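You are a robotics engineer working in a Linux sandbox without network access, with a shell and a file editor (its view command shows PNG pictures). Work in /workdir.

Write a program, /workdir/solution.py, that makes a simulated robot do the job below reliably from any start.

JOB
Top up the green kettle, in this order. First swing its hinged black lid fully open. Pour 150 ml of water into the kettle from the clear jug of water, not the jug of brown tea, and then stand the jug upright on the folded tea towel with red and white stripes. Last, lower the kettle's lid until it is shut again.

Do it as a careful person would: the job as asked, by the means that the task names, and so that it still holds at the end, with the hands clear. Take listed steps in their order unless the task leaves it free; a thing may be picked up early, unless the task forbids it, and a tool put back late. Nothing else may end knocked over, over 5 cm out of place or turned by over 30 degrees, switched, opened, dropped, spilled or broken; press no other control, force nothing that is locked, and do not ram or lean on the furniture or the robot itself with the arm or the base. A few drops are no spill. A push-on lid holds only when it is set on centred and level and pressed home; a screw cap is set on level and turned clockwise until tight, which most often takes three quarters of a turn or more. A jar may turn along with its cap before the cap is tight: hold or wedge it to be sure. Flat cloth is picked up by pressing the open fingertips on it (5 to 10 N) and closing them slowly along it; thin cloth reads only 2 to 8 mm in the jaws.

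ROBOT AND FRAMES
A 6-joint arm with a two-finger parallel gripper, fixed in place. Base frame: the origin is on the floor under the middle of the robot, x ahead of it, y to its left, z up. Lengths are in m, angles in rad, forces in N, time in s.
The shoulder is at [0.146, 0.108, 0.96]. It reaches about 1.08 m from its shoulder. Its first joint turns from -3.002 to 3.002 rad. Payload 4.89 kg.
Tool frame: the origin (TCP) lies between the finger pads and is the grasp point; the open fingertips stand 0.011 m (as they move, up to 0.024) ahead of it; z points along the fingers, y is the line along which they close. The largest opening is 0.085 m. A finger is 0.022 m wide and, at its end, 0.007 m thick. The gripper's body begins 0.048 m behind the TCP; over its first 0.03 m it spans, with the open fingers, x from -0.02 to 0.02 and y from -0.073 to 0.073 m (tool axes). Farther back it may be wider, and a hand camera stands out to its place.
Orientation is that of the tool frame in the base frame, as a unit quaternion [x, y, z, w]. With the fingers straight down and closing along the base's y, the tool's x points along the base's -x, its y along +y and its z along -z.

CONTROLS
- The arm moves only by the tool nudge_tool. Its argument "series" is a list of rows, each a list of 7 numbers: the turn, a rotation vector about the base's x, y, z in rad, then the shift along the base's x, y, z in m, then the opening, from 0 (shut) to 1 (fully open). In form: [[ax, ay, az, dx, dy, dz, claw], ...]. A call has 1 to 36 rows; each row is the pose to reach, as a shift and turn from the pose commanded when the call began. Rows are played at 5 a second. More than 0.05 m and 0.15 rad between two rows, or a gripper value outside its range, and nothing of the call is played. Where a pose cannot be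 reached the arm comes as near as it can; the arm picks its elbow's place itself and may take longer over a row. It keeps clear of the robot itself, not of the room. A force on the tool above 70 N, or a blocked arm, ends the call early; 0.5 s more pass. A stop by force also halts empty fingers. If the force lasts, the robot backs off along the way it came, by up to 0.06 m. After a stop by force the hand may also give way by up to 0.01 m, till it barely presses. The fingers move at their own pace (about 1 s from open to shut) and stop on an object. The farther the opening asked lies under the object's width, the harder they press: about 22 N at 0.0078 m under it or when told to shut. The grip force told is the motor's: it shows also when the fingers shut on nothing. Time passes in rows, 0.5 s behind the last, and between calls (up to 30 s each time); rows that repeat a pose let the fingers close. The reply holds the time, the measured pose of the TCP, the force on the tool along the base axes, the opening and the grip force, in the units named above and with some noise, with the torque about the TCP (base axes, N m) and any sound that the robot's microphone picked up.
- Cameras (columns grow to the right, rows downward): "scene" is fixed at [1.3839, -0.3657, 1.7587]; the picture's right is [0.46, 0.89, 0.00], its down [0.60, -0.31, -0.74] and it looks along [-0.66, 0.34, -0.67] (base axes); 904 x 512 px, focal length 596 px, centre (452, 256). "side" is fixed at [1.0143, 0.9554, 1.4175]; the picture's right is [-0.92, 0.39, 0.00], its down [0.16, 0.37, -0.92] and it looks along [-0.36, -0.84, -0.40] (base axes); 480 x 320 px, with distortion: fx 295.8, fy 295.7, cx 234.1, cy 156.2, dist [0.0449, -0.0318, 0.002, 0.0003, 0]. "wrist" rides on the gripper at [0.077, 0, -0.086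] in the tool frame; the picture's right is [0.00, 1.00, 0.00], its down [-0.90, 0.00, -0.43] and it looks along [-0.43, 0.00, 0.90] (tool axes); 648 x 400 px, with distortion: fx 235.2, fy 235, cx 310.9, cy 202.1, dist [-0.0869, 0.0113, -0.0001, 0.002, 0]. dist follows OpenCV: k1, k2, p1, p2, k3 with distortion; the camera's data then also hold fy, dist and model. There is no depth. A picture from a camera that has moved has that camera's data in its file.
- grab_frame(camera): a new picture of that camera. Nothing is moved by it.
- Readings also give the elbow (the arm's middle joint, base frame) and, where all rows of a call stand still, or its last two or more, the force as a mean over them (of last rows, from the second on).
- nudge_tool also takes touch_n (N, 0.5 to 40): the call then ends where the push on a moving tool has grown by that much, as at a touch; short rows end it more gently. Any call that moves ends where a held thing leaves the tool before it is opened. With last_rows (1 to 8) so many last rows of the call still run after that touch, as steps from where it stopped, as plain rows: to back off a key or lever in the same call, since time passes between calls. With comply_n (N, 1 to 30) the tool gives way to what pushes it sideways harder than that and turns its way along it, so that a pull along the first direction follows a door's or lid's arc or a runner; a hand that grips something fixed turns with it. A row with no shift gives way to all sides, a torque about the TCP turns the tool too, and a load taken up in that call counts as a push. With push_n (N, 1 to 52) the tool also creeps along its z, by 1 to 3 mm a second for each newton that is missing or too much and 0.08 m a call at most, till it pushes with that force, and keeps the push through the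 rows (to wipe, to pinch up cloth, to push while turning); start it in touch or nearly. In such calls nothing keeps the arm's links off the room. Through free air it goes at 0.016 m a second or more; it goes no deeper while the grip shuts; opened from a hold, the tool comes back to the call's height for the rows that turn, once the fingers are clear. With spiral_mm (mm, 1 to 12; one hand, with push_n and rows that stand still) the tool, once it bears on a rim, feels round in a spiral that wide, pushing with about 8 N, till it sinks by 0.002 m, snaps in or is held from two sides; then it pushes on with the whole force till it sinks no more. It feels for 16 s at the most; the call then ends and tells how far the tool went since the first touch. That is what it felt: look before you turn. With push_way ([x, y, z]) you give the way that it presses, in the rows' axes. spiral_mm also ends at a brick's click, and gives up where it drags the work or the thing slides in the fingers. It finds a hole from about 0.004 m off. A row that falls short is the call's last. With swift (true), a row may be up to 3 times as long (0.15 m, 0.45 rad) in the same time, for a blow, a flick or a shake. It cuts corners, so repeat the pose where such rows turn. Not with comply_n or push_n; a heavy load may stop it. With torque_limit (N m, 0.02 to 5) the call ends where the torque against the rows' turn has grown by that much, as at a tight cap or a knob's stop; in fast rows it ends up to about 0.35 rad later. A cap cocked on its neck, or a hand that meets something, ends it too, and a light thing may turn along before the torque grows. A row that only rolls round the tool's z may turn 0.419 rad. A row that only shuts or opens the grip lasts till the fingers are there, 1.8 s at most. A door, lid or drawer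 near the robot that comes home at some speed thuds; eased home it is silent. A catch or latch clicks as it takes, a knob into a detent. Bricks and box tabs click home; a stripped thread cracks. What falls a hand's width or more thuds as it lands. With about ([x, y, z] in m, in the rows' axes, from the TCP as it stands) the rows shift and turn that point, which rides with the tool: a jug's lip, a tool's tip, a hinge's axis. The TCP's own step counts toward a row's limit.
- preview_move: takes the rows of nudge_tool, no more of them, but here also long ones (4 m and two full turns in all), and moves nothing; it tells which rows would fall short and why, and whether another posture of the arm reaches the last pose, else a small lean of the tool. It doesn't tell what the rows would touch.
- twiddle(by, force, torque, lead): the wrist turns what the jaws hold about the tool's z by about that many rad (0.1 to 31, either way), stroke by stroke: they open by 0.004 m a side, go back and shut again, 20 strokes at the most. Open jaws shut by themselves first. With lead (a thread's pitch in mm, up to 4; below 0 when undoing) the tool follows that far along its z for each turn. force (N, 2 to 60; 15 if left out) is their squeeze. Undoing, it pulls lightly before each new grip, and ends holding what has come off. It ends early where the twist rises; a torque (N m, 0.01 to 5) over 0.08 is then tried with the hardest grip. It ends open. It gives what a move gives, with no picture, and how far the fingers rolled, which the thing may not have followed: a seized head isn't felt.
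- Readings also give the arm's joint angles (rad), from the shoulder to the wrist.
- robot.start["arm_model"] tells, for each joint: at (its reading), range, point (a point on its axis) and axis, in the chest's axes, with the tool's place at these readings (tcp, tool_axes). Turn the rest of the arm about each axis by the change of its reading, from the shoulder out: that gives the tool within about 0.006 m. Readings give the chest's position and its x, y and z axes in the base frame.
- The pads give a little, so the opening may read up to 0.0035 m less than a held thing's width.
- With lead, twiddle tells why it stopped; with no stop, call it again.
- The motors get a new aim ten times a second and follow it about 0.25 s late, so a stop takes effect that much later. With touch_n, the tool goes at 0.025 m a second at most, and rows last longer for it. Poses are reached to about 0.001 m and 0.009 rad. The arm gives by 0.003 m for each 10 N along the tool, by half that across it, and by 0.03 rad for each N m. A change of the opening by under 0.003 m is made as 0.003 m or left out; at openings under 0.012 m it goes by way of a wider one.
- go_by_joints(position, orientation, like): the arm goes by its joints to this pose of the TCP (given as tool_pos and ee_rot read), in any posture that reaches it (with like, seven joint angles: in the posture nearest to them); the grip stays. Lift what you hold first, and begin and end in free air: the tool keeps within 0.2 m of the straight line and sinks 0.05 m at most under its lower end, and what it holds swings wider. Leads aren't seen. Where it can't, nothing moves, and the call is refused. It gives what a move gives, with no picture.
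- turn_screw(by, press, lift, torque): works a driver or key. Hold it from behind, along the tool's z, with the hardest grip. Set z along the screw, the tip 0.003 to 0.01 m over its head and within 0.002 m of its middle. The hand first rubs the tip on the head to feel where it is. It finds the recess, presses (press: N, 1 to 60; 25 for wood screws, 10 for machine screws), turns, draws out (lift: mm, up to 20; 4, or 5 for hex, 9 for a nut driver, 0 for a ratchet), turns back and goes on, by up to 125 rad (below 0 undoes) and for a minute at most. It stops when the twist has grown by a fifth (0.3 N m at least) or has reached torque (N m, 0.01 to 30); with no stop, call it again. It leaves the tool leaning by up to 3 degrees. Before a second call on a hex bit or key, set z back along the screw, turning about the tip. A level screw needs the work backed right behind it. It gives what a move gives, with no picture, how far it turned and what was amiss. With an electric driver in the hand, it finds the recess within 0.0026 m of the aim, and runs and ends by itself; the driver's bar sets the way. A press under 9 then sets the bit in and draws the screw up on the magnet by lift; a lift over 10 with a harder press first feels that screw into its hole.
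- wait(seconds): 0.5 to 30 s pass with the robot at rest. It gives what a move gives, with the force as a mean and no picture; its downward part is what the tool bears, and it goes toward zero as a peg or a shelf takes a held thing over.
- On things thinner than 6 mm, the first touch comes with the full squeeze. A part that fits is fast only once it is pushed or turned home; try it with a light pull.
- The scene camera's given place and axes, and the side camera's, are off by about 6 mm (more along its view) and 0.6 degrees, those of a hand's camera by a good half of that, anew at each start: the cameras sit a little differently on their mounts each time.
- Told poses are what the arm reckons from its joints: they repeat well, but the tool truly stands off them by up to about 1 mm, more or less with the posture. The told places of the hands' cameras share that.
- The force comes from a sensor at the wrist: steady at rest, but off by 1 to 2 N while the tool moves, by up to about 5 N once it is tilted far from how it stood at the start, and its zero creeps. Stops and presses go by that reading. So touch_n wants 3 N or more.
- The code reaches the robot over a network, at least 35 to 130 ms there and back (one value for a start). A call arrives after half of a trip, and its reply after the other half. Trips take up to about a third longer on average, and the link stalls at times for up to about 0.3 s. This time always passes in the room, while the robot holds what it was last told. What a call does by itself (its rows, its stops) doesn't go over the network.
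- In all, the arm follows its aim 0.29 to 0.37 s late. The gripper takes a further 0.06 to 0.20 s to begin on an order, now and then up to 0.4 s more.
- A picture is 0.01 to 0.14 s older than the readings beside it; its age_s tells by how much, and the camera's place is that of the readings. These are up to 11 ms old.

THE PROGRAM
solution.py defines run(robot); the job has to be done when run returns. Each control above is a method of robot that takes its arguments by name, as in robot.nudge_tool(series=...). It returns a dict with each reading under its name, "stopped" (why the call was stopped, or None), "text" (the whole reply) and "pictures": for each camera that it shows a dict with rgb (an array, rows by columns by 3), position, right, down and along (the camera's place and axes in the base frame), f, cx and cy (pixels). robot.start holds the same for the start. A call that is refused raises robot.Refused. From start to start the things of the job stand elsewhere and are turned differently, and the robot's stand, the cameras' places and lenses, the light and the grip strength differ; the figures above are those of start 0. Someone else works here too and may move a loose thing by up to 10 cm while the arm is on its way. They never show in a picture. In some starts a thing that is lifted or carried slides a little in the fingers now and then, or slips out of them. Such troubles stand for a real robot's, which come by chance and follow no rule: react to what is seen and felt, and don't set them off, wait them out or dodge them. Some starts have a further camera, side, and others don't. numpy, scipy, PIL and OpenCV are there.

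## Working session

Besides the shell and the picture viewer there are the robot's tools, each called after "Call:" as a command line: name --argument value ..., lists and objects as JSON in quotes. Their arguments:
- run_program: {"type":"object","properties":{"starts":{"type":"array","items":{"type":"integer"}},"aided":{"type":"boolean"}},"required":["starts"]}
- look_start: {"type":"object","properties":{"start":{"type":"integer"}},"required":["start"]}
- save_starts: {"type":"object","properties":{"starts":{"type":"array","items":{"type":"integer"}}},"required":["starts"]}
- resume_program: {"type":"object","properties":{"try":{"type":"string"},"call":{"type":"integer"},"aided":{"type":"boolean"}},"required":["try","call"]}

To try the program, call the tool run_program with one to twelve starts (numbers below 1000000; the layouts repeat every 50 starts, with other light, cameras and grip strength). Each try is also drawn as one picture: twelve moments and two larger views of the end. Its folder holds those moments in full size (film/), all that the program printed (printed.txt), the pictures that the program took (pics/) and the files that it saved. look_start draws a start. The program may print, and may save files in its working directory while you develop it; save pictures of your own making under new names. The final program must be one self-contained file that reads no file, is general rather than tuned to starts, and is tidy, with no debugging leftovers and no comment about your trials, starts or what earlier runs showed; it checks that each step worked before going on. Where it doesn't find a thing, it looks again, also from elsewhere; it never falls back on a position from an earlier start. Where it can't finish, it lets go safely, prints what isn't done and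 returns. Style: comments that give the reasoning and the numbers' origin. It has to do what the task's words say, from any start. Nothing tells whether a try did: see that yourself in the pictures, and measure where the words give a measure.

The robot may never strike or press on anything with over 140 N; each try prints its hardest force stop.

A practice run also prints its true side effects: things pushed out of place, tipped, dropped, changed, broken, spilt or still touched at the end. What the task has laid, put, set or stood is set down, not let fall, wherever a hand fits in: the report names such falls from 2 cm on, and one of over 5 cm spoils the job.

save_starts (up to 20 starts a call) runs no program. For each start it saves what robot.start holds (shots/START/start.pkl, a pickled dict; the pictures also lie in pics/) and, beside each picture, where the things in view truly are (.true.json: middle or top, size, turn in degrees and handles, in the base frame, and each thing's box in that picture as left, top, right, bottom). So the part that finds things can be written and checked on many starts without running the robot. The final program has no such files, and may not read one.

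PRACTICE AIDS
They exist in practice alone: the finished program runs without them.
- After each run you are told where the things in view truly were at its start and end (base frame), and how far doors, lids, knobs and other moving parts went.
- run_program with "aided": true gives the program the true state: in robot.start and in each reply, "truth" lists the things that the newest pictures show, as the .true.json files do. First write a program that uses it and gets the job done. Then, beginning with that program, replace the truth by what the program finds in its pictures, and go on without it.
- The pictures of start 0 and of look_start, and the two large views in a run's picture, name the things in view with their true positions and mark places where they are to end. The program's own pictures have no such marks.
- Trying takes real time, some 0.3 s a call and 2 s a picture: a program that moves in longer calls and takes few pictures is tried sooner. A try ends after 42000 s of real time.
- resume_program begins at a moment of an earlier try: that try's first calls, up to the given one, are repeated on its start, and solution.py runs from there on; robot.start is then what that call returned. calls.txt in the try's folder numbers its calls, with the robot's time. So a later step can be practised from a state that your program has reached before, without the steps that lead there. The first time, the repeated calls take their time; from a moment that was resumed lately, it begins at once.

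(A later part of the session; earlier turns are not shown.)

View /workdir/v/a.png

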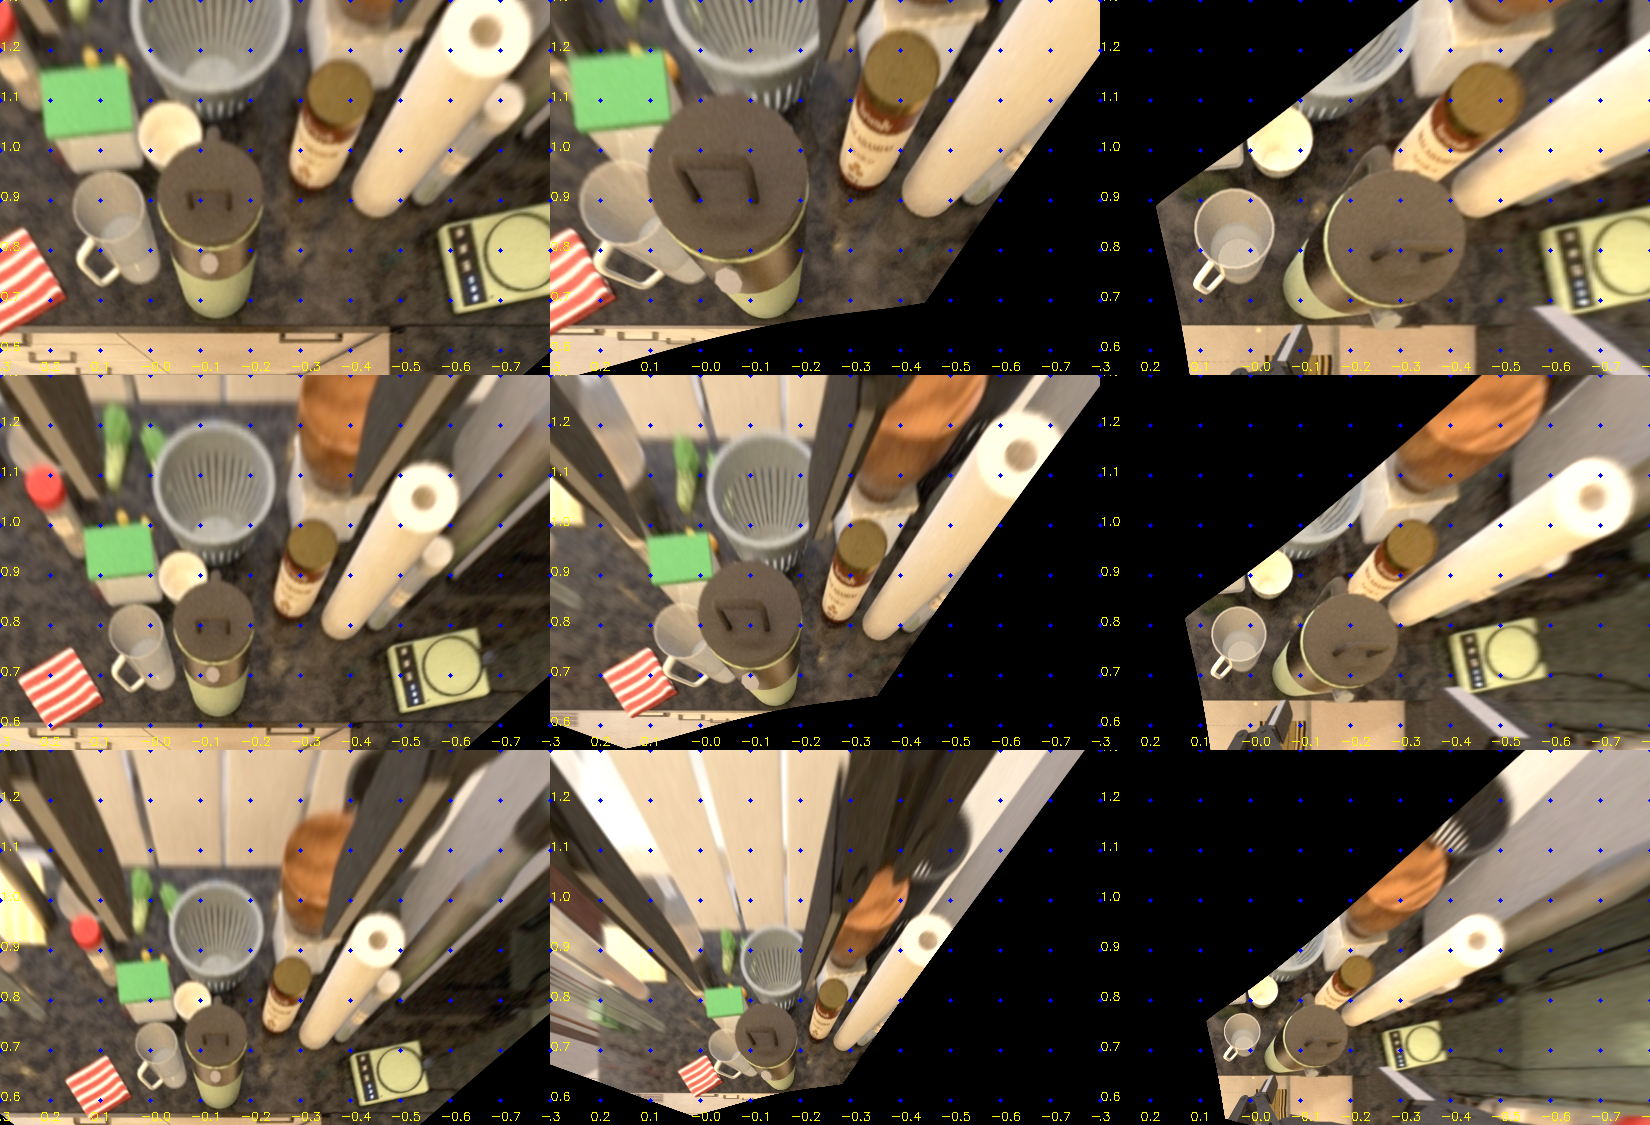

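```bash
cd /workdir && ls src dev && wc -l src/*.py && cat src/p0_head.py src/p1_things.py src/p2_water.py
```

```text
dev:
ba.pkl
ba.py
base.py
c1.py
c2.py
devhook.py
e1.py
e2.py
e3.py
e4.py
e5.py
e6.py
e7.py
f1.py
f2.py
f3.py
j2.pkl
ld.py
m1.py
pl1.py
t1.py
tv.py
u1.py
u2.py
w1.py
w2.py
w3.py

src:
p0_head.py
p1_things.py
p2_water.py
p3_vision.py
p4_find.py
p5_arm.py
p6_plan.py
  127 src/p0_head.py
  142 src/p1_things.py
   50 src/p2_water.py
  193 src/p3_vision.py
  135 src/p4_find.py
  186 src/p5_arm.py
  268 src/p6_plan.py
 1101 total
"""Top up the green kettle: open its lid, pour in 150 ml, stand the jug on the towel, shut the lid.

The kettle and the jug are located by fitting their outlines to the camera pictures. The jug is
wider than the jaws and swivels in a pinch on its round handle, so it is held by its wall, at the
rim, and poured over the opposite side. The wrist's force reading wanders by as much as 150 ml
weigh, so the amount is measured from the water line in the jug.

Poses are 4 x 4 matrices in the base frame; lengths are in m, angles in rad and volumes in ml.
"""
import itertools
from dataclasses import dataclass, replace

import cv2
import numpy as np
from scipy.ndimage import maximum_filter
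from scipy.optimize import brentq
from scipy.spatial.transform import Rotation

DEG = np.pi / 180
AMOUNT = 150.0
COUNTER = 0.87      # height of the worktop; the fits may correct it by a few mm
X, Y, Z = np.eye(3)


class Setback(Exception):
    """A step did not work out. Its caller looks again and retries, or gives up."""


# ---------------------------------------------------------------------------------------------
# Geometry. Everything here also works on stacks of vectors and poses.
# ---------------------------------------------------------------------------------------------

def length(v):
    return np.linalg.norm(v, axis=-1)


def unit(v):
    return v / np.maximum(length(v), 1e-12)[..., None]


def vector(x, y, z):
    return np.stack(np.broadcast_arrays(x, y, z), -1).astype(float)


def heading(angle):
    return vector(np.cos(angle), np.sin(angle), 0)


def azimuth(v):
    return np.arctan2(v[..., 1], v[..., 0])


def wrap(angle):
    return (angle + np.pi) % (2 * np.pi) - np.pi


def make_pose(axes, origin):
    axes, origin = np.asarray(axes), np.asarray(origin)
    pose = np.zeros(np.broadcast_shapes(axes.shape[:-2], origin.shape[:-1]) + (4, 4))
    pose[..., :3, :3], pose[..., :3, 3], pose[..., 3, 3] = axes, origin, 1
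    return pose


def shift(v):
    return make_pose(np.eye(3), v)


def turn(axis, angle=1.0):
    rotvec = np.asarray(angle, float)[..., None] * axis
    axes = Rotation.from_rotvec(rotvec.reshape(-1, 3)).as_matrix()
    return make_pose(axes.reshape(rotvec.shape + (3,)), np.zeros(3))


def place(pose):
    return pose[..., :3, 3]


def moved(pose, by, rotvec=np.zeros(3)):
    """The pose shifted along, and turned in place about, the base's axes."""
    return make_pose((turn(rotvec) @ pose)[..., :3, :3], place(pose) + by)


def turn_between(a, b):
    return Rotation.from_matrix(b[..., :3, :3] @ np.swapaxes(a[..., :3, :3], -1, -2)).as_rotvec()


def apply(pose, points):
    """Points (n x 3) given in a frame, or in each of a stack of frames, as base-frame points."""
    return np.asarray(points) @ np.swapaxes(pose[..., :3, :3], -1, -2) + place(pose)[..., None, :]


def local(pose, points):
    return (points - place(pose)) @ pose[:3, :3]


def tilt_of(pose):
    return np.arccos(np.clip(pose[..., 2, 2], -1, 1))


def levelled(pose):
    """The pose turned in place, by the shortest way, until its z is up."""
    return moved(pose, 0, unit(np.cross(pose[..., :3, 2], Z)) * tilt_of(pose)[..., None])


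def ring(radius, height, count):
    return radius * heading(np.arange(count) * 2 * np.pi / count) + height * Z


def along(corners, count):
    """Evenly spaced points on a polyline."""
    corners = np.asarray(corners, float)
    run = np.r_[0, np.cumsum(length(np.diff(corners, axis=0)))]
    return np.stack([np.interp(np.linspace(0, run[-1], count), run, c) for c in corners.T], -1)


def cylinder_gap(points, radius, bottom, top):
    """Signed distance of points from an upright solid of revolution."""
    out = length(points[..., :2]) - radius
    over = np.maximum(points[..., 2] - top, bottom - points[..., 2])
    return np.where((out > 0) & (over > 0), np.hypot(out, over), np.maximum(out, over))


def box_gap(points, low, high):
    over = np.maximum(points - high, low - points)
    return length(np.maximum(over, 0)) + np.minimum(over.max(-1), 0)


# ---------------------------------------------------------------------------------------------
# The things. Their sizes are measured from close pictures. A thing's frame has its origin under
# its axis and x toward its handle.
# ---------------------------------------------------------------------------------------------

# What a piece of outline looks like: any step in colour, a step with the bright side inward,
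# or a thin bright line.
STEP, BRIGHT_INSIDE, LINE = range(3)


@dataclass
class Edge:
    """A piece of outline. `inside` is a point, or one for each point, on its inner side."""
    name: str
    points: np.ndarray
    inside: np.ndarray
    look: int = STEP


def tube_edges(name, spine, radius, eye, look=STEP):
    across = radius * unit(np.cross(np.gradient(spine, axis=0), spine - eye))
    return [Edge(name, spine + side * across, spine, look) for side in (1, -1)]


def flank_edges(heights, radii, eye):
    """The two lines along which the sight grazes a slightly tapered upright body."""
    apparent = np.polyval(np.polyfit(heights, radii, 1), eye[2])
    spread = np.arccos(np.clip(apparent / max(length(eye[:2]), 1e-6), -1, 1))
    spine = heights[:, None] * Z
    return [Edge('flank', spine + radii[:, None] * heading(azimuth(eye) + side * spread), spine)
            for side in (1, -1)]


@dataclass(frozen=True)
class Kettle:
    pose: np.ndarray
    state: float = 0.0          # the lid's angle

    RADIUS, MOUTH_RADIUS = 0.066, 0.063
    HEIGHT, BAND = 0.195, 0.135                     # the steel band begins at BAND
    HINGE, OPEN = np.array([0.063, 0, 0.200]), 95 * DEG
    LID_RADIUS, LID_UNDER, LID_TOP = 0.062, -0.003, 0.002       # from the hinge, as is BAR
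    BAR = np.array([-0.083, 0, 0.028])              # the middle of the lid's loop handle
    LOOP = BAR + along([(0, -0.022, -0.019), (0, -0.022, -0.0045), (0, -0.0175, 0),
                        (0, 0.0175, 0), (0, 0.022, -0.0045), (0, 0.022, -0.019)], 22)
    HANDLE = along([(0.071, 0, 0.178), (0.091, 0, 0.176), (0.102, 0, 0.170), (0.1065, 0, 0.157),
                    (0.1065, 0, 0.085), (0.102, 0, 0.073), (0.091, 0, 0.067), (0.072, 0, 0.062)], 28)

    @classmethod
    def radius(cls, height):
        return np.interp(height, [cls.BAND, cls.HEIGHT], [cls.RADIUS, cls.MOUTH_RADIUS])

    def lid_frame(self, angle=None):
        """The lid's frame (origin on the hinge) in the kettle's."""
        return shift(self.HINGE) @ turn(Y, self.state if angle is None else angle)

    def edges(self, eye):
        lid = self.lid_frame()
        disc = lid @ shift(-self.HINGE[0] * X)
        face = self.LID_TOP - 0.0008 if local(lid, eye)[2] > 0 else self.LID_UNDER + 0.0008
        spout = shift([-0.078, 0, 0.193]) @ turn(Y, -47 * DEG)
        heights = np.linspace(0.015, 0.185, 16)
        return [Edge('mouth', ring(0.0623, self.HEIGHT, 72), self.HEIGHT * Z, LINE),
                Edge('band', ring(0.0658, self.BAND, 60), ring(0.0658, 0, 60), BRIGHT_INSIDE),
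                Edge('foot', ring(self.RADIUS, 0.003, 48), ring(self.RADIUS, 0.1, 48), BRIGHT_INSIDE),
                Edge('lid', apply(disc, ring(self.LID_RADIUS, face, 60)), place(disc)),
                Edge('spout', apply(spout, ring(0.0105, 0, 14)), place(spout)),
                *flank_edges(heights, self.radius(heights), eye),
                *tube_edges('loop', apply(lid, self.LOOP), 0.004, eye),
                *tube_edges('handle', self.HANDLE, 0.0086, eye)]

    def solid_gap(self, points):
        on_lid = local(self.lid_frame(), points) + self.HINGE[0] * X
        return np.minimum(cylinder_gap(points, self.radius(points[..., 2]), 0, self.HEIGHT),
                          cylinder_gap(on_lid, self.LID_RADIUS, self.LID_UNDER, self.LID_TOP))

    def hides(self, points, eye):
        steps = np.arange(0.008, 0.16, 0.003)[:, None, None]
        return (self.solid_gap(points + steps * unit(eye - points)) < -0.0008).any(0)

    def gap(self, points):
        """Distance of base-frame points from the kettle."""
        points = local(self.pose, points)
        points[..., 1] = abs(points[..., 1])
        on_loop = local(self.lid_frame(), points) - self.BAR
        bar = box_gap(on_loop, (-0.004, -0.026, -0.004), (0.004, 0.026, 0.004))
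        legs = box_gap(on_loop, (-0.004, 0.018, -0.026), (0.004, 0.026, 0))
        handle = box_gap(points, (0, -0.009, 0.05), (0.115, 0.009, 0.186))
        spout = length(points - [-0.075, 0, 0.190]) - 0.012
        return np.minimum.reduce([self.solid_gap(points), bar, legs, handle, spout])


@dataclass(frozen=True)
class Jug:
    pose: np.ndarray
    state: float = 0.065        # height at which the water's surface crosses the jug's axis

    HEIGHT, FLOOR, WALL = 0.130, 0.004, 0.003
    FOOT_RADIUS, RIM_RADIUS = 0.0428, 0.0519
    HANDLE = along([(0.054, 0, 0.1146), (0.076, 0, 0.112), (0.084, 0, 0.108), (0.087, 0, 0.0995),
                    (0.087, 0, 0.050), (0.084, 0, 0.042), (0.076, 0, 0.038), (0.051, 0, 0.033)], 28)

    @classmethod
    def radius(cls, height):
        return cls.FOOT_RADIUS + (cls.RIM_RADIUS - cls.FOOT_RADIUS) * height / cls.HEIGHT

    def edges(self, eye):
        heights = np.linspace(0.008, 0.122, 16)
        return [Edge('rim', ring(self.RIM_RADIUS, self.HEIGHT, 80), self.HEIGHT * Z, BRIGHT_INSIDE),
                Edge('inner rim', ring(0.0487, self.HEIGHT, 60), ring(0.06, self.HEIGHT, 60),
                     BRIGHT_INSIDE),
                Edge('foot', ring(self.FOOT_RADIUS, 0.0005, 48), ring(self.FOOT_RADIUS, 0.1, 48)),
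                *flank_edges(heights, self.radius(heights), eye),
                *tube_edges('handle', self.HANDLE, 0.0051, eye, BRIGHT_INSIDE)]

    def water_lines(self, levels):
        """Where level surfaces that cross the axis at these heights meet the tapered wall."""
        around, up, levels = ring(1, 0, 90), self.pose[2, :3], levels[:, None, None]
        rise = -(around @ up)[:, None] / up[2]
        taper = (self.RIM_RADIUS - self.FOOT_RADIUS) / self.HEIGHT
        reach = (self.radius(levels) - self.WALL) / (1 - taper * rise)
        return reach * (around + rise * Z) + levels * Z

    def body_gap(self, points):
        radius = self.radius(np.clip(points[..., 2], 0, self.HEIGHT))
        return cylinder_gap(points, radius, 0, self.HEIGHT)

    def hides(self, points, eye):
        """The milky wall hides the far side's outline."""
        steps = np.arange(0.008, 0.12, 0.008)[:, None, None]
        return (self.body_gap(points + steps * unit(eye - points)) < -0.0003).any(0)

    def gap(self, points):
        points = local(self.pose, points)
        handle = box_gap(points, (0, -0.005, 0.028), (0.092, 0.005, 0.12))
        return np.minimum(self.body_gap(points), handle)


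def standing(x, y, yaw=0.0):
    return shift([x, y, COUNTER]) @ turn(Z, yaw)


# ---------------------------------------------------------------------------------------------
# The water in the jug
# ---------------------------------------------------------------------------------------------

def volume(level, tilt=0.0):
    """What the tilted jug holds below a surface that crosses its axis at this height."""
    heights, layer = np.linspace(Jug.FLOOR, Jug.HEIGHT, 250, endpoint=False, retstep=True)
    radii = Jug.radius(heights + layer / 2) - Jug.WALL
    chord = np.clip((level - heights - layer / 2) / (radii * max(np.tan(tilt), 0.02)), -1, 1)
    return 1e6 * layer * (radii ** 2 * (np.arccos(-chord) + chord * np.sqrt(1 - chord ** 2))).sum()


def capacity(tilt):
    return volume(Jug.HEIGHT - (Jug.RIM_RADIUS - Jug.WALL) * np.tan(tilt), tilt)


def brim_tilt(water):
    """The tilt at which this much water stands at the lip."""
    return brentq(lambda tilt: capacity(tilt) - np.clip(water, 5, 750), 0, 89.5 * DEG)


def pour_tilts(water, peak):
    """The tilts of a pour, one for each row of 0.2 s. It is brisk, since a trickle clings to the
    jug's wall and runs down beside the kettle."""
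    brim = brim_tilt(water)
    lead = brim + np.array([-14, -12, -9.5, -6.5, -3]) * DEG
    rise = brim + (peak - brim) * np.array([0.07, 0.38, 0.68, 0.9])
    fall = brim + (peak - brim) * np.array([0.65, 0.25])
    return np.r_[lead, rise, np.full(7, peak), fall, lead[::-1]]


def outflow(water, tilts):
    """What runs out. As over a round weir, the flow goes with the square of what stands above
    the lip. The factor, and the 10 ml that the lip holds back, are fitted to measured pours."""
    left, step = water, 0.025
    times = np.arange(len(tilts)) * 0.2
    for holds in np.interp(np.arange(0, times[-1], step), times, [capacity(t) for t in tilts]):
        left -= step * FLOW * max(left - holds - 10, 0) ** 2
    return water - left


FLOW = 0.0095


def peak_tilt(water, amount):
    brim = brim_tilt(water)
    peaks = np.linspace(brim, min(brim + 25 * DEG, 88 * DEG), 26)
    return np.interp(amount, [outflow(water, pour_tilts(water, p)) for p in peaks], peaks)
```

```bash
cd /workdir && cat src/p3_vision.py src/p4_find.py
```

```text
# ---------------------------------------------------------------------------------------------
# Pictures, and fitting a thing's outline to them
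# ---------------------------------------------------------------------------------------------

# Weights for View.hue. Grey has the same GREEN under the room's warm and cool lights.
GREEN, RED, WARM = (-1.6, 2.6, -1), (1, -1, 0), (1, 0, -1)


class View:
    """One picture. `mount` is the correction to the camera's told pose, in its own frame."""

    def __init__(self, picture, opening=None, mount=np.zeros(6)):
        self.picture, self.mount, self.on_wrist = picture, mount, opening is not None
        axes = np.column_stack([picture[k] for k in ('right', 'down', 'along')])
        self.told = make_pose(Rotation.from_matrix(axes).as_matrix(), picture['position'])
        rgb = np.asarray(picture['rgb'], np.float32)
        # Exposure differs between cameras, so the brightest twentieth is scaled to one.
        self.rgb = cv2.GaussianBlur(rgb, (0, 0), 0.7) / max(np.percentile(rgb.mean(2), 95), 1)
        self.rgb = self.rgb.astype(np.float32)
        self.free = np.zeros(rgb.shape[:2], np.float32)
        self.free[4:-4, 4:-4] = 1
        if self.on_wrist:
            self.mask_fingers(opening)

    def hue(self, weights, blur=1.2):
        """A weighted sum of log red, green and blue, less that of the picture's bright parts."""
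        value = np.log(cv2.GaussianBlur(self.rgb, (0, 0), blur) + 0.02) @ np.float32(weights)
        return value - np.median(value[self.rgb.mean(2) > 0.4])

    def mask_fingers(self, opening):
        """Blank out the hand. The corners are read off pictures of the shut and the open hand,
        as columns from the middle and rows."""
        shut = [(-3, 212), (22, 212), (26, 224), (40, 224), (52, 272), (110, 260), (310, 392),
                (310, 400), (0, 400), (0, 335), (-3, 335), (-3, 300)]
        wide = [(78, 226), (104, 226), (116, 248), (126, 256), (156, 280), (212, 286), (292, 392),
                (292, 400), (0, 400), (0, 335), (92, 340), (72, 262)]
        corners = np.array(shut) + (np.array(wide) - shut) * np.clip(opening / 0.085, 0, 1)
        for side in (1, -1):
            outline = corners * [side, 1] + [self.picture['cx'], self.picture['cy'] - 202]
            cv2.fillPoly(self.free, [np.round(outline).astype(np.int32)], 0)

    def mask(self, points):
        """Blank out the convex hull of these points."""
        pixels = np.clip(self.project(points), -2000, 2000).astype(np.int32)
        cv2.fillConvexPoly(self.free, cv2.convexHull(pixels), 0)

    def camera(self, change=0):
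        mount = self.mount + change
        return self.told @ moved(np.eye(4), mount[:3], mount[3:])

    def project(self, points, change=0):
        picture, points = self.picture, local(self.camera(change), points)
        # Beyond these bounds a point is far outside the picture, where the lens model folds back.
        depth = np.maximum(points[..., 2], np.maximum(length(points[..., :2]) / 2.2, 1e-6))
        x, y = points[..., 0] / depth, points[..., 1] / depth
        k1, k2, p1, p2, k3 = picture.get('dist', np.zeros(5))
        r2 = np.minimum(x * x + y * y, 2.2 * (picture['cx'] / picture['f']) ** 2)
        radial = 1 + r2 * (k1 + r2 * (k2 + r2 * k3))
        u = x * radial + 2 * p1 * x * y + p2 * (r2 + 2 * x * x)
        v = y * radial + 2 * p2 * x * y + p1 * (r2 + 2 * y * y)
        return np.stack([picture['cx'] - 0.5 + picture['f'] * u,
                         picture['cy'] - 0.5 + picture.get('fy', picture['f']) * v], -1)


def sample(image, pixels):
    """Interpolated values of an image at an array of pixels; zero outside of it."""
    flat = pixels.reshape(-1, 2).astype(np.float32)
    padded = np.resize(flat, (len(flat) // 1024 + 1, 1024, 2))      # remap limits a map's sides
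    values = cv2.remap(image, padded, None, cv2.INTER_LINEAR).reshape((-1,) + image.shape[2:])
    return values[:len(flat)].reshape(pixels.shape[:-1] + image.shape[2:])


def outline_pixels(thing, view, change=0):
    edges = thing.edges(local(thing.pose, place(view.camera())))
    return view.project(apply(thing.pose, np.concatenate([e.points for e in edges])), change)


class Match:
    """The picture's edges that lie within `reach` pixels across a thing's expected outline."""

    FAINT = 0.018       # a step of this share of white is about twice the grain

    def __init__(self, thing, view, reach, parts=None):
        eye = local(thing.pose, place(view.camera()))
        edges = thing.edges(eye)
        points = np.concatenate([e.points for e in edges])
        sizes = [len(e.points) for e in edges]
        names = np.repeat([e.name for e in edges], sizes)
        ahead = np.concatenate([e.points + 0.1 * np.gradient(e.points, axis=0) for e in edges])
        inner = np.concatenate([e.points + 0.05 * (e.inside - e.points) for e in edges])
        pixels, ahead, inner = view.project(apply(thing.pose, np.stack([points, ahead, inner])))
        used = sample(view.free, pixels) > 0.99
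        if parts:
            used &= np.isin(names, parts)
        used[used] = ~thing.hides(points[used], eye)
        self.used, self.names, self.pixels = used, names[used], pixels[used]
        tangents = unit(ahead - pixels)[used]
        normals = tangents[:, ::-1] * [1, -1]
        outward = np.where((normals * (pixels - inner)[used]).sum(1) < 0, -1, 1)
        self.normals = normals * outward[:, None]
        looks = np.repeat([e.look for e in edges], sizes)[used]
        self.offsets, self.strengths = self.find_edges(view, tangents, looks, reach)

    def find_edges(self, view, tangents, looks, reach):
        across = np.arange(-reach - 3, reach + 3.1, 0.5)
        lines = self.pixels[:, None] + across[:, None] * self.normals[:, None]
        beside = np.array([-2, -0.7, 0.7, 2])[:, None, None, None] * tangents[:, None]
        colour = sample(view.rgb, lines + beside).mean(0)       # the mean tames the grain
        step = colour[:, 3:-7] - colour[:, 7:-3]
        middle = colour[:, 5:-5]
        line = np.minimum(middle - colour[:, :-10], middle - colour[:, 10:])[..., 1]
        response = np.choose(looks[:, None], [length(step) / 3 ** 0.5, step.mean(-1), line / 2])
        before, here, after = response[:, :-2], response[:, 1:-1], response[:, 2:]
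        peak = (here > before) & (here >= after) & (here > 0)
        peak &= sample(view.free, lines[:, 6:-6]) > 0.99
        between = 0.25 * (after - before) / np.maximum(2 * here - before - after, 1e-9)
        return (across[6:-6] + np.where(peak, between, 0),
                peak * here ** 2 / (here ** 2 + self.FAINT ** 2))

    def votes(self, spread, expected=0.0):
        away = self.offsets - np.asarray(expected)[..., None]
        return self.strengths * np.exp(-0.5 * (away / spread) ** 2)

    def hits(self, spread=1.2):
        """For each outline point, from 0 to 1, how well the picture bears it out."""
        return self.votes(spread).max(1)


def support(thing, views, parts=None, spread=1.2):
    """The mean of the hits, and the number of outline points in sight."""
    hits = np.concatenate([Match(thing, v, 2.5 * spread, parts).hits(spread) for v in views])
    return hits.sum() / max(len(hits), 1), len(hits)


def nudged(thing, change):
    return replace(thing, pose=moved(thing.pose, change[:3], change[3:6]),
                   state=thing.state + change[6])


def fit(thing, views, play, reaches=(8, 4, 3), parts=None, mount_play=(0,) * 6):
    """Move a thing until its outline lies on the pictures' edges.

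    `play` is the expected error of its shift (3), turn (3) and state, and `mount_play` that of
    the wrist camera's mount, which is then corrected in the views. Zero holds a value fixed.
    """
    play = np.r_[play, mount_play]
    free = np.flatnonzero(play)
    total = np.zeros(13)
    for reach in reaches:
        matches = [Match(thing, view, reach, parts) for view in views]
        slopes = []
        for view, match in zip(views, matches):
            moves = [outline_pixels(nudged(thing, probe), view, probe[7:])[match.used]
                     for probe in 1e-5 * np.eye(13)[free]]
            slopes.append(((moves - match.pixels) * match.normals).sum(-1).T / 1e-5)
        change = np.zeros(13)
        # Each point is drawn to the edges near it, while "near" narrows to a pixel.
        for spread in np.geomspace(reach / 1.7, max(reach / 6, 0.7), 8):
            stiffness = np.diag(play[free] ** -2.0)
            pull = -stiffness @ total[free]
            for match, slope in zip(matches, slopes):
                votes = match.votes(spread, slope @ change[free])
                votes /= (votes.sum(1, keepdims=True) + 0.3) * (2 * spread) ** 2
                stiffness = stiffness + slope.T @ (slope * votes.sum(1, keepdims=True))
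                pull = pull + slope.T @ (votes * match.offsets).sum(1)
            change[free] = np.linalg.solve(stiffness, pull)
        thing, total = nudged(thing, change), total + change
        for view in views:
            view.mount = view.mount + change[7:]
    return thing


def water_level(jug, view):
    """The water's height on the jug's axis, from the line on the far wall, or None if none shows.
    Water may look brighter or darker than the dry wall, but is always 0.04 to 0.08 greener."""
    levels = np.arange(0.008, 0.12, 0.0004)
    lines, eye = jug.water_lines(levels), local(jug.pose, place(view.camera()))
    in_mouth = lines + (eye - lines) * ((Jug.HEIGHT - lines) / (eye - lines))[..., 2:]
    pixels = view.project(apply(jug.pose, lines))
    tangents = unit(np.roll(pixels, 1, axis=1) - np.roll(pixels, -1, axis=1))
    probes = (pixels + np.array([-3, -2, -1, 1, 2, 3])[:, None, None, None, None]
              * tangents[..., ::-1] * [1, -1] + np.array([-1, 1])[:, None, None, None] * tangents)
    seen = ((length(in_mouth[..., :2]) < Jug.RIM_RADIUS - 0.007)
            & (sample(view.free, probes).min((0, 1)) > 0.99))
    green = sample(view.hue(GREEN, 0.3), probes).mean(1)
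    steps = np.clip(green[:3].mean(0) - green[3:].mean(0), -0.1, 0.1)
    score = (steps * seen).sum(1) / (seen.sum(1) + 8)
    if score.max() < 0.015:
        return None
    weights = np.maximum(score - 0.6 * score.max(), 0) * (abs(levels - levels[score.argmax()]) < 0.008)
    return np.average(levels, weights=weights)


# ---------------------------------------------------------------------------------------------
# Finding the things anywhere on the worktop
# ---------------------------------------------------------------------------------------------

ROUND_PARTS = ('mouth', 'band', 'foot', 'flank', 'rim')
TURNING_PARTS = ('handle', 'spout', 'loop', 'lid')
TOWEL_SIDE, TOWEL_THICKNESS = 0.16, 0.017


def worktop(cell, height=0.0):
    """A grid over the part of the worktop that the arm can reach, and a little more."""
    x, y = np.meshgrid(np.arange(0.4, 1.15, cell), np.arange(-0.75, 0.85, cell), indexing='ij')
    return vector(x, y, COUNTER + height)


def ramp(values, zero, one):
    return np.clip((values - zero) / (one - zero), 0, 1).astype(np.float32)


def patch(radii, angles, heights):
    """Points around an upright axis, in a frame whose x points toward the camera."""
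    r, a, h = (v.ravel() for v in np.meshgrid(radii, np.array(angles) * DEG, heights))
    return r[:, None] * heading(a) + h[:, None] * Z


def kettle_colours(view):
    """Where the picture has the kettle's sage green (about 0.4; leaves and the food box have over
    1), the points that should have it, and those that should not."""
    green = view.hue(GREEN)
    return (ramp(green, 0.15, 0.28) * ramp(green, 0.9, 0.65) * ramp(view.rgb[..., 1], 0.12, 0.22),
            patch([0.066], range(-60, 61, 24), [0.02, 0.055, 0.09, 0.12]),
            np.concatenate([patch([0.08], [-85, 85], [0.03, 0.07, 0.11]),
                            patch([0.08], range(-60, 61, 30), [0]),
                            patch([0.066], range(-60, 61, 20), [0.152])]))


def jug_colours(view):
    """The same for the jug of water, which is pale grey. Tea reddens its wall by about 0.1."""
    pale = (ramp(view.rgb.mean(2), 0.25, 0.5) * ramp(abs(view.hue(GREEN)), 0.25, 0.12)
            * ramp(view.hue(WARM), 0.2, 0.05) * ramp(view.hue(RED), 0.08, 0.03))
    return (pale, np.concatenate([patch([0.037], range(-90, 91, 45), [0.012, 0.05, 0.09]),
                                  ring(0.04, Jug.HEIGHT, 8)]),
            np.concatenate([patch([0.06], [-90, 90], [0.03, 0.06, 0.09]),
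                            patch([0.055], range(-75, 76, 30), [0]),
                            patch([0.064], range(90, 271, 30), [Jug.HEIGHT])]))


def likely_spots(views, colours, count):
    spots = worktop(0.008)
    total, weight = 0, 0.5
    for view in views:
        image, *patches = colours(view)
        frames = shift(spots) @ turn(Z, azimuth(place(view.camera()) - spots))
        means, seen = [], 1 if view.on_wrist else 0.5       # the arm may hide a fixed camera's view
        for points in patches:
            pixels = view.project(apply(frames, points))
            free = sample(view.free, pixels)
            means.append((sample(image, pixels) * free).sum(-1) / (free.sum(-1) + 1e-3))
            seen = seen * free.mean(-1)
        total, weight = total + seen * (means[0] - means[1]), weight + seen
    score = total / weight
    peaks = (score == maximum_filter(score, 7)) & (score > max(0.2, 0.6 * score.max()))
    return spots[peaks][np.argsort(-score[peaks])[:count]]


def oriented(thing, views):
    """The thing centred in the views, with the turn and the lid angle that they bear out best.
    It is centred in each view by itself, since the cameras disagree by up to 2 cm."""
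    copies = [fit(thing, [v], [0.012, 0.012, 0, 0, 0, 0, 0], (12, 7, 3), ROUND_PARTS) for v in views]

    def score(yaw, state):
        total = 0
        for copy, view in zip(copies, views):
            guess = type(thing)(shift(place(copy.pose)) @ turn(Z, yaw), state)
            match = Match(guess, view, 3, TURNING_PARTS)
            # Chance alone gives about 0.35 on the mottled worktop.
            total += (match.hits(1.5) - 0.35).sum() * (1 if view.on_wrist else 0.5)
        return total

    def best_yaw(state):
        return max(np.arange(0, 360, 4) * DEG, key=lambda yaw: score(yaw, state))

    yaw, state = best_yaw(thing.state), thing.state
    if isinstance(thing, Kettle):
        state = max(np.linspace(0, Kettle.OPEN, 49), key=lambda angle: score(yaw, angle))
        if abs(state - thing.state) > 5 * DEG:
            yaw = best_yaw(state)
    weights = [(1 if v.on_wrist else 0.1) * np.prod(support(c, [v], ROUND_PARTS)) ** 2 + 1e-9
               for c, v in zip(copies, views)]
    spot = np.average([place(c.pose) for c in copies], 0, weights)
    return type(thing)(shift(spot) @ turn(Z, yaw), state)


def find(kind, views, state=0.0):
    """The kettle or the jug of water, to about 1 cm, or None."""
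    def score(spot):
        found = []
        for view in views:
            thing = fit(kind(shift(spot)), [view], [0.012, 0.012, 0, 0, 0, 0, 0], parts=ROUND_PARTS)
            share, count = support(thing, [view], ROUND_PARTS)
            found.append((share, min(count, 60) * (1 if view.on_wrist else 0.3)))
        shares, weights = np.array(found).T
        return shares @ weights / (weights.sum() + 2)

    spots = likely_spots(views, kettle_colours if kind is Kettle else jug_colours, 5)
    scores = [score(spot) for spot in spots]
    if max(scores, default=0) < 0.55:
        return None
    return oriented(kind(shift(spots[np.argmax(scores)]), state), views)


def find_towel(views):
    """The middle of the top of the towel with red stripes, or None."""
    cell = 0.004
    spots = worktop(cell, TOWEL_THICKNESS / 2)
    votes, weight = 0, 1e-3
    for view in views:
        pixels = view.project(spots)
        # Brown and orange things are as much redder than green, but have far less blue.
        red = ramp(view.hue((1, -2, 1), 0.5), 0.25, 0.45) * ramp(view.rgb[..., 0], 0.2, 0.3)
        seen = (sample(view.free, pixels) > 0.99) * (1 if view.on_wrist else 0.15)
        # Closing over 3.6 cm fills in the white stripes.
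        cloth = cv2.morphologyEx(sample(red * view.free, pixels), cv2.MORPH_CLOSE,
                                 cv2.getStructuringElement(cv2.MORPH_ELLIPSE, (9, 9)))
        votes, weight = votes + seen * (2 * cloth - 1), weight + seen
    votes = (votes / np.maximum(weight, 0.3)).astype(np.float32)
    grid = cell * vector(*np.meshgrid(np.arange(-31, 32), np.arange(-31, 32), indexing='ij'), 0)
    squares = [ramp(abs(local(turn(Z, yaw * DEG), grid)).max(-1) - TOWEL_SIDE / 2, cell, -cell)
               for yaw in range(0, 90, 4)]
    score = np.max([cv2.filter2D(votes, -1, square / square.sum()) for square in squares], 0)
    if score.max() < 0.3:
        return None
    return spots[score > score.max() - 0.01].mean(0) + TOWEL_THICKNESS / 2 * Z
```

```bash
cd /workdir && cat src/p5_arm.py
```

```text
# ---------------------------------------------------------------------------------------------
# The arm: its kinematics, the room that it needs, and its moves
# ---------------------------------------------------------------------------------------------

WIDE = 0.085        # the jaws' largest opening
ASTRIDE = 0.036     # the opening with which the jaws go over the jug's wall
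TIP = 0.024         # how far nearly shut fingertips stand ahead of the TCP
FINGER = 0.007      # a fingertip's thickness


class Kinematics:
    """Closed-form kinematics for the posture that the arm starts in: elbow up, wrist outward."""

    def __init__(self, model):
        joints = [i for i, (low, high) in enumerate(model['range']) if high > low]
        self.limits = np.array(model['range'])[joints]
        points, axes = np.array(model['point'])[joints], np.array(model['axis'])[joints]
        self.upper, self.fore = length(np.cross(np.diff(points[1:4], axis=0), axes[1]))
        self.offset = (points[4] - points[0]) @ axes[1]
        self.wrist = abs((points[5] - points[3]) @ axes[4])
        self.hand = abs((model['tcp'] - points[4]) @ axes[5])
        self.base = points[0] + model['chest']

    def forward(self, joints):
        pan, lift, elbow, bend, swivel, roll = np.moveaxis(joints, -1, 0)[..., None]
        out, side = heading(pan[..., 0]), heading(pan[..., 0] + np.pi / 2)
        link = np.cos(lift + elbow - bend) * out - np.sin(lift + elbow - bend) * Z
        z = np.cos(swivel) * side + np.sin(swivel) * np.cross(side, link)
        x = -np.cos(roll) * link - np.sin(roll) * np.cross(z, link)
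        tcp = (self.base + self.offset * side + self.wrist * link + self.hand * z
               + self.upper * (np.sin(lift) * out + np.cos(lift) * Z)
               + self.fore * (np.sin(lift + elbow) * out + np.cos(lift + elbow) * Z))
        return make_pose(np.stack([x, np.cross(z, x), z], -1), tcp)

    def inverse(self, pose):
        """Joint angles; where the pose is out of reach the elbow comes out straight."""
        x, z = pose[..., :3, 0], pose[..., :3, 2]
        centre = place(pose) - self.hand * z - self.base
        pan = azimuth(centre) - np.arcsin(np.minimum(self.offset / length(centre[..., :2]), 1))
        out, side = heading(pan), heading(pan + np.pi / 2)
        link = unit(np.cross(z, side))
        end = centre - self.wrist * link
        u, v = (end * out).sum(-1), end[..., 2]
        cosine = (u * u + v * v - self.upper ** 2 - self.fore ** 2) / (2 * self.upper * self.fore)
        elbow = np.arccos(np.clip(cosine, -1, 1))
        lift = np.arctan2(u, v) - np.arctan2(self.fore * np.sin(elbow),
                                             self.upper + self.fore * np.cos(elbow))
        bend = lift + elbow + np.arctan2(link[..., 2], (link * out).sum(-1))
        swivel = np.arccos(np.clip((z * side).sum(-1), -1, 1))
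        roll = np.arctan2(-(x * np.cross(z, link)).sum(-1), -(x * link).sum(-1))
        return np.stack([pan, lift, elbow, bend, swivel, roll], -1)

    def allows(self, joints):
        """Whether postures keep off the joints' ends, a straight elbow and a straight wrist.
        By preview_move, the hand meets the forearm from a swivel of 2.6 to 2.9 on."""
        inside = (joints > self.limits[:, 0] + 0.1) & (joints < self.limits[:, 1] - 0.1)
        elbow, swivel, roll = joints[..., 2], joints[..., 4], joints[..., 5]
        return (inside.all(-1) & (elbow > 0.25)
                & (swivel > 0.25) & (swivel < 2.9 - 0.45 * abs(np.sin(roll))))

    def follows(self, poses):
        """Whether the tool can pass through these closely spaced poses in one sweep."""
        joints = self.inverse(poses)
        return (self.allows(joints).all(-1)
                & (abs(np.diff(joints, axis=-2)) < 0.6).all((-1, -2)))

    def inward(self, pose):
        return -heading(azimuth(place(pose) - self.base))

    def strain(self, poses):
        """A cost that grows from 0 to 1 as the elbow comes near straight on this path."""
        return np.clip(1 - self.inverse(poses)[..., 2].min(-1), 0, 1) ** 2


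def hand_spheres(opening):
    """Spheres (x, y, z, radius) in the tool frame that cover the hand, its camera and the wrist."""
    half, tip = opening / 2, np.interp(opening, [0.02, 0.05, WIDE], [TIP, 0.021, 0.011])
    spheres = [(0, 0, -0.095, 0.042), (0, 0, -0.14, 0.045), (0, 0, -0.19, 0.05),
               (0, 0, -0.25, 0.065), (0.083, 0, -0.098, 0.023), (0.055, 0, -0.105, 0.015),
               (0, 0, -0.068, 0.022)]
    for side, edge in itertools.product((1, -1), repeat=2):
        spheres += [(0.0075 * edge, side * (half + 0.0035), tip - back, 0.0037)
                    for back in (0.0035, 0.012, 0.021, 0.03)]
        spheres += [(0.006 * edge, side * (half + 0.008), tip - 0.042, 0.009),
                    (0.007 * edge, side * (half + 0.014), tip - 0.056, 0.013),
                    (0.006 * edge, side * (0.6 * half + 0.028), -0.048, 0.015),
                    (0.004 * edge, side * (0.2 * half + 0.048), -0.068, 0.018)]
    return np.array(spheres)


def load_spheres(held):
    """The same for the hand with a jug whose pose in the tool frame is `held`."""
    wall = [ring(Jug.radius(h), h, 24) for h in np.linspace(0, Jug.HEIGHT, 14)]
    points = np.concatenate(wall + [ring(0.025, 0, 10), Jug.HANDLE[::2]])
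    radii = np.where(length(points[:, :2]) > Jug.RIM_RADIUS + 0.001, 0.005, 0.001)
    return np.concatenate([np.column_stack([apply(held, points), radii]), hand_spheres(0.006)])


def clearance(poses, spheres, things, floor=COUNTER):
    """For each pose of the tool, the gap between the spheres and the things or a level floor."""
    points = apply(poses, spheres[:, :3])
    gaps = [points[..., 2] - floor] + [thing.gap(points) for thing in things]
    return (np.min(gaps, axis=0) - spheres[:, 3]).min(-1)


def straight(start, end, count=12):
    share = np.linspace(0, 1, count)[:, None]
    return moved(start, share * (place(end) - place(start)), share * turn_between(start, end))


class Arm:
    """The robot's controls, in absolute poses."""

    def __init__(self, robot):
        self.robot, self.reading = robot, robot.start
        self.kinematics = Kinematics({**robot.start['arm_model'],
                                      'chest': robot.start['chest position']})
        self.pose = self.measured()                 # as last commanded; rows count from it
        self.opening = min(self.reading['grip_width'], WIDE)
        self.mount = np.zeros(6)
        self.camera = np.linalg.inv(self.pose) @ View(robot.start['pictures']['wrist']).told
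        self.fixed_cameras = [name for name in robot.start['pictures'] if name != 'wrist']

    def measured(self):
        return make_pose(Rotation.from_quat(self.reading['ee_rot']).as_matrix(),
                         self.reading['tool_pos'])

    def joints(self):
        return self.kinematics.inverse(self.pose)

    def width(self):
        return self.reading['grip_width']

    def play(self, poses, **options):
        """Send one row for each pose. Returns whether the tool got to the last one."""
        for first in range(0, len(poses), 36):
            part = np.asarray(poses[first:first + 36])
            rows = np.column_stack([turn_between(self.pose, part), place(part) - place(self.pose),
                                    np.full(len(part), self.opening / WIDE)])
            self.reading = self.robot.nudge_tool(series=rows.tolist(), **options)
            actual = self.measured()
            misses = (length(place(part) - place(actual))
                      + 0.15 * length(turn_between(actual, part)))
            if self.reading['stopped'] or 'out of reach' in self.reading['text'] or misses[-1] > 0.02:
                # The commanded pose now lies where the tool got to. The tool's measured turn is
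                # up to 0.009 rad off the commanded one, so it is taken only if the rows turned.
                turned = length(rows[:, :3]).max() > 0.01
                self.pose = actual if turned else make_pose(self.pose[:3, :3], place(actual))
                return False
            self.pose = part[-1]
        return True

    def glide(self, path, speed=0.2, spin=0.65, **options):
        """Follow a path of poses, easing in and out. Returns whether it got to the end."""
        path = np.concatenate([[self.pose], path])
        shifts, turns = np.diff(place(path), axis=0), turn_between(path[:-1], path[1:])
        times = np.cumsum(np.maximum(length(shifts) / speed, length(turns) / spin) + 1e-9)
        count = int(np.ceil(times[-1] / 0.2)) + 2       # rows are played at 5 a second
        pace = np.minimum(np.minimum(np.arange(count), np.arange(count)[::-1]) + 1, 3)
        at = np.interp(np.cumsum(pace) / pace.sum() * times[-1], np.r_[0, times], range(len(path)))
        index = np.minimum(at.astype(int), len(shifts) - 1)
        share = (at - index)[:, None]
        return self.play(moved(path[index], share * shifts[index], share * turns[index]), **options)

    def go(self, path, **options):
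        if not self.glide(path, **options):
            raise Setback(f"a move was cut short ({self.reading['stopped'] or 'out of reach'})")

    def grip(self, opening):
        self.opening = opening
        self.play([self.pose])

    def rest(self, seconds):
        self.reading = self.robot.wait(seconds=seconds)

    def look(self):
        """A wrist picture. It is older than its pose, so the arm first comes quite to rest."""
        self.rest(0.5)
        picture = self.robot.grab_frame(camera='wrist')['pictures']['wrist']
        return View(picture, self.width(), self.mount)

    def look_fixed(self):
        return [View(self.robot.grab_frame(camera=name)['pictures'][name])
                for name in self.fixed_cameras]
```

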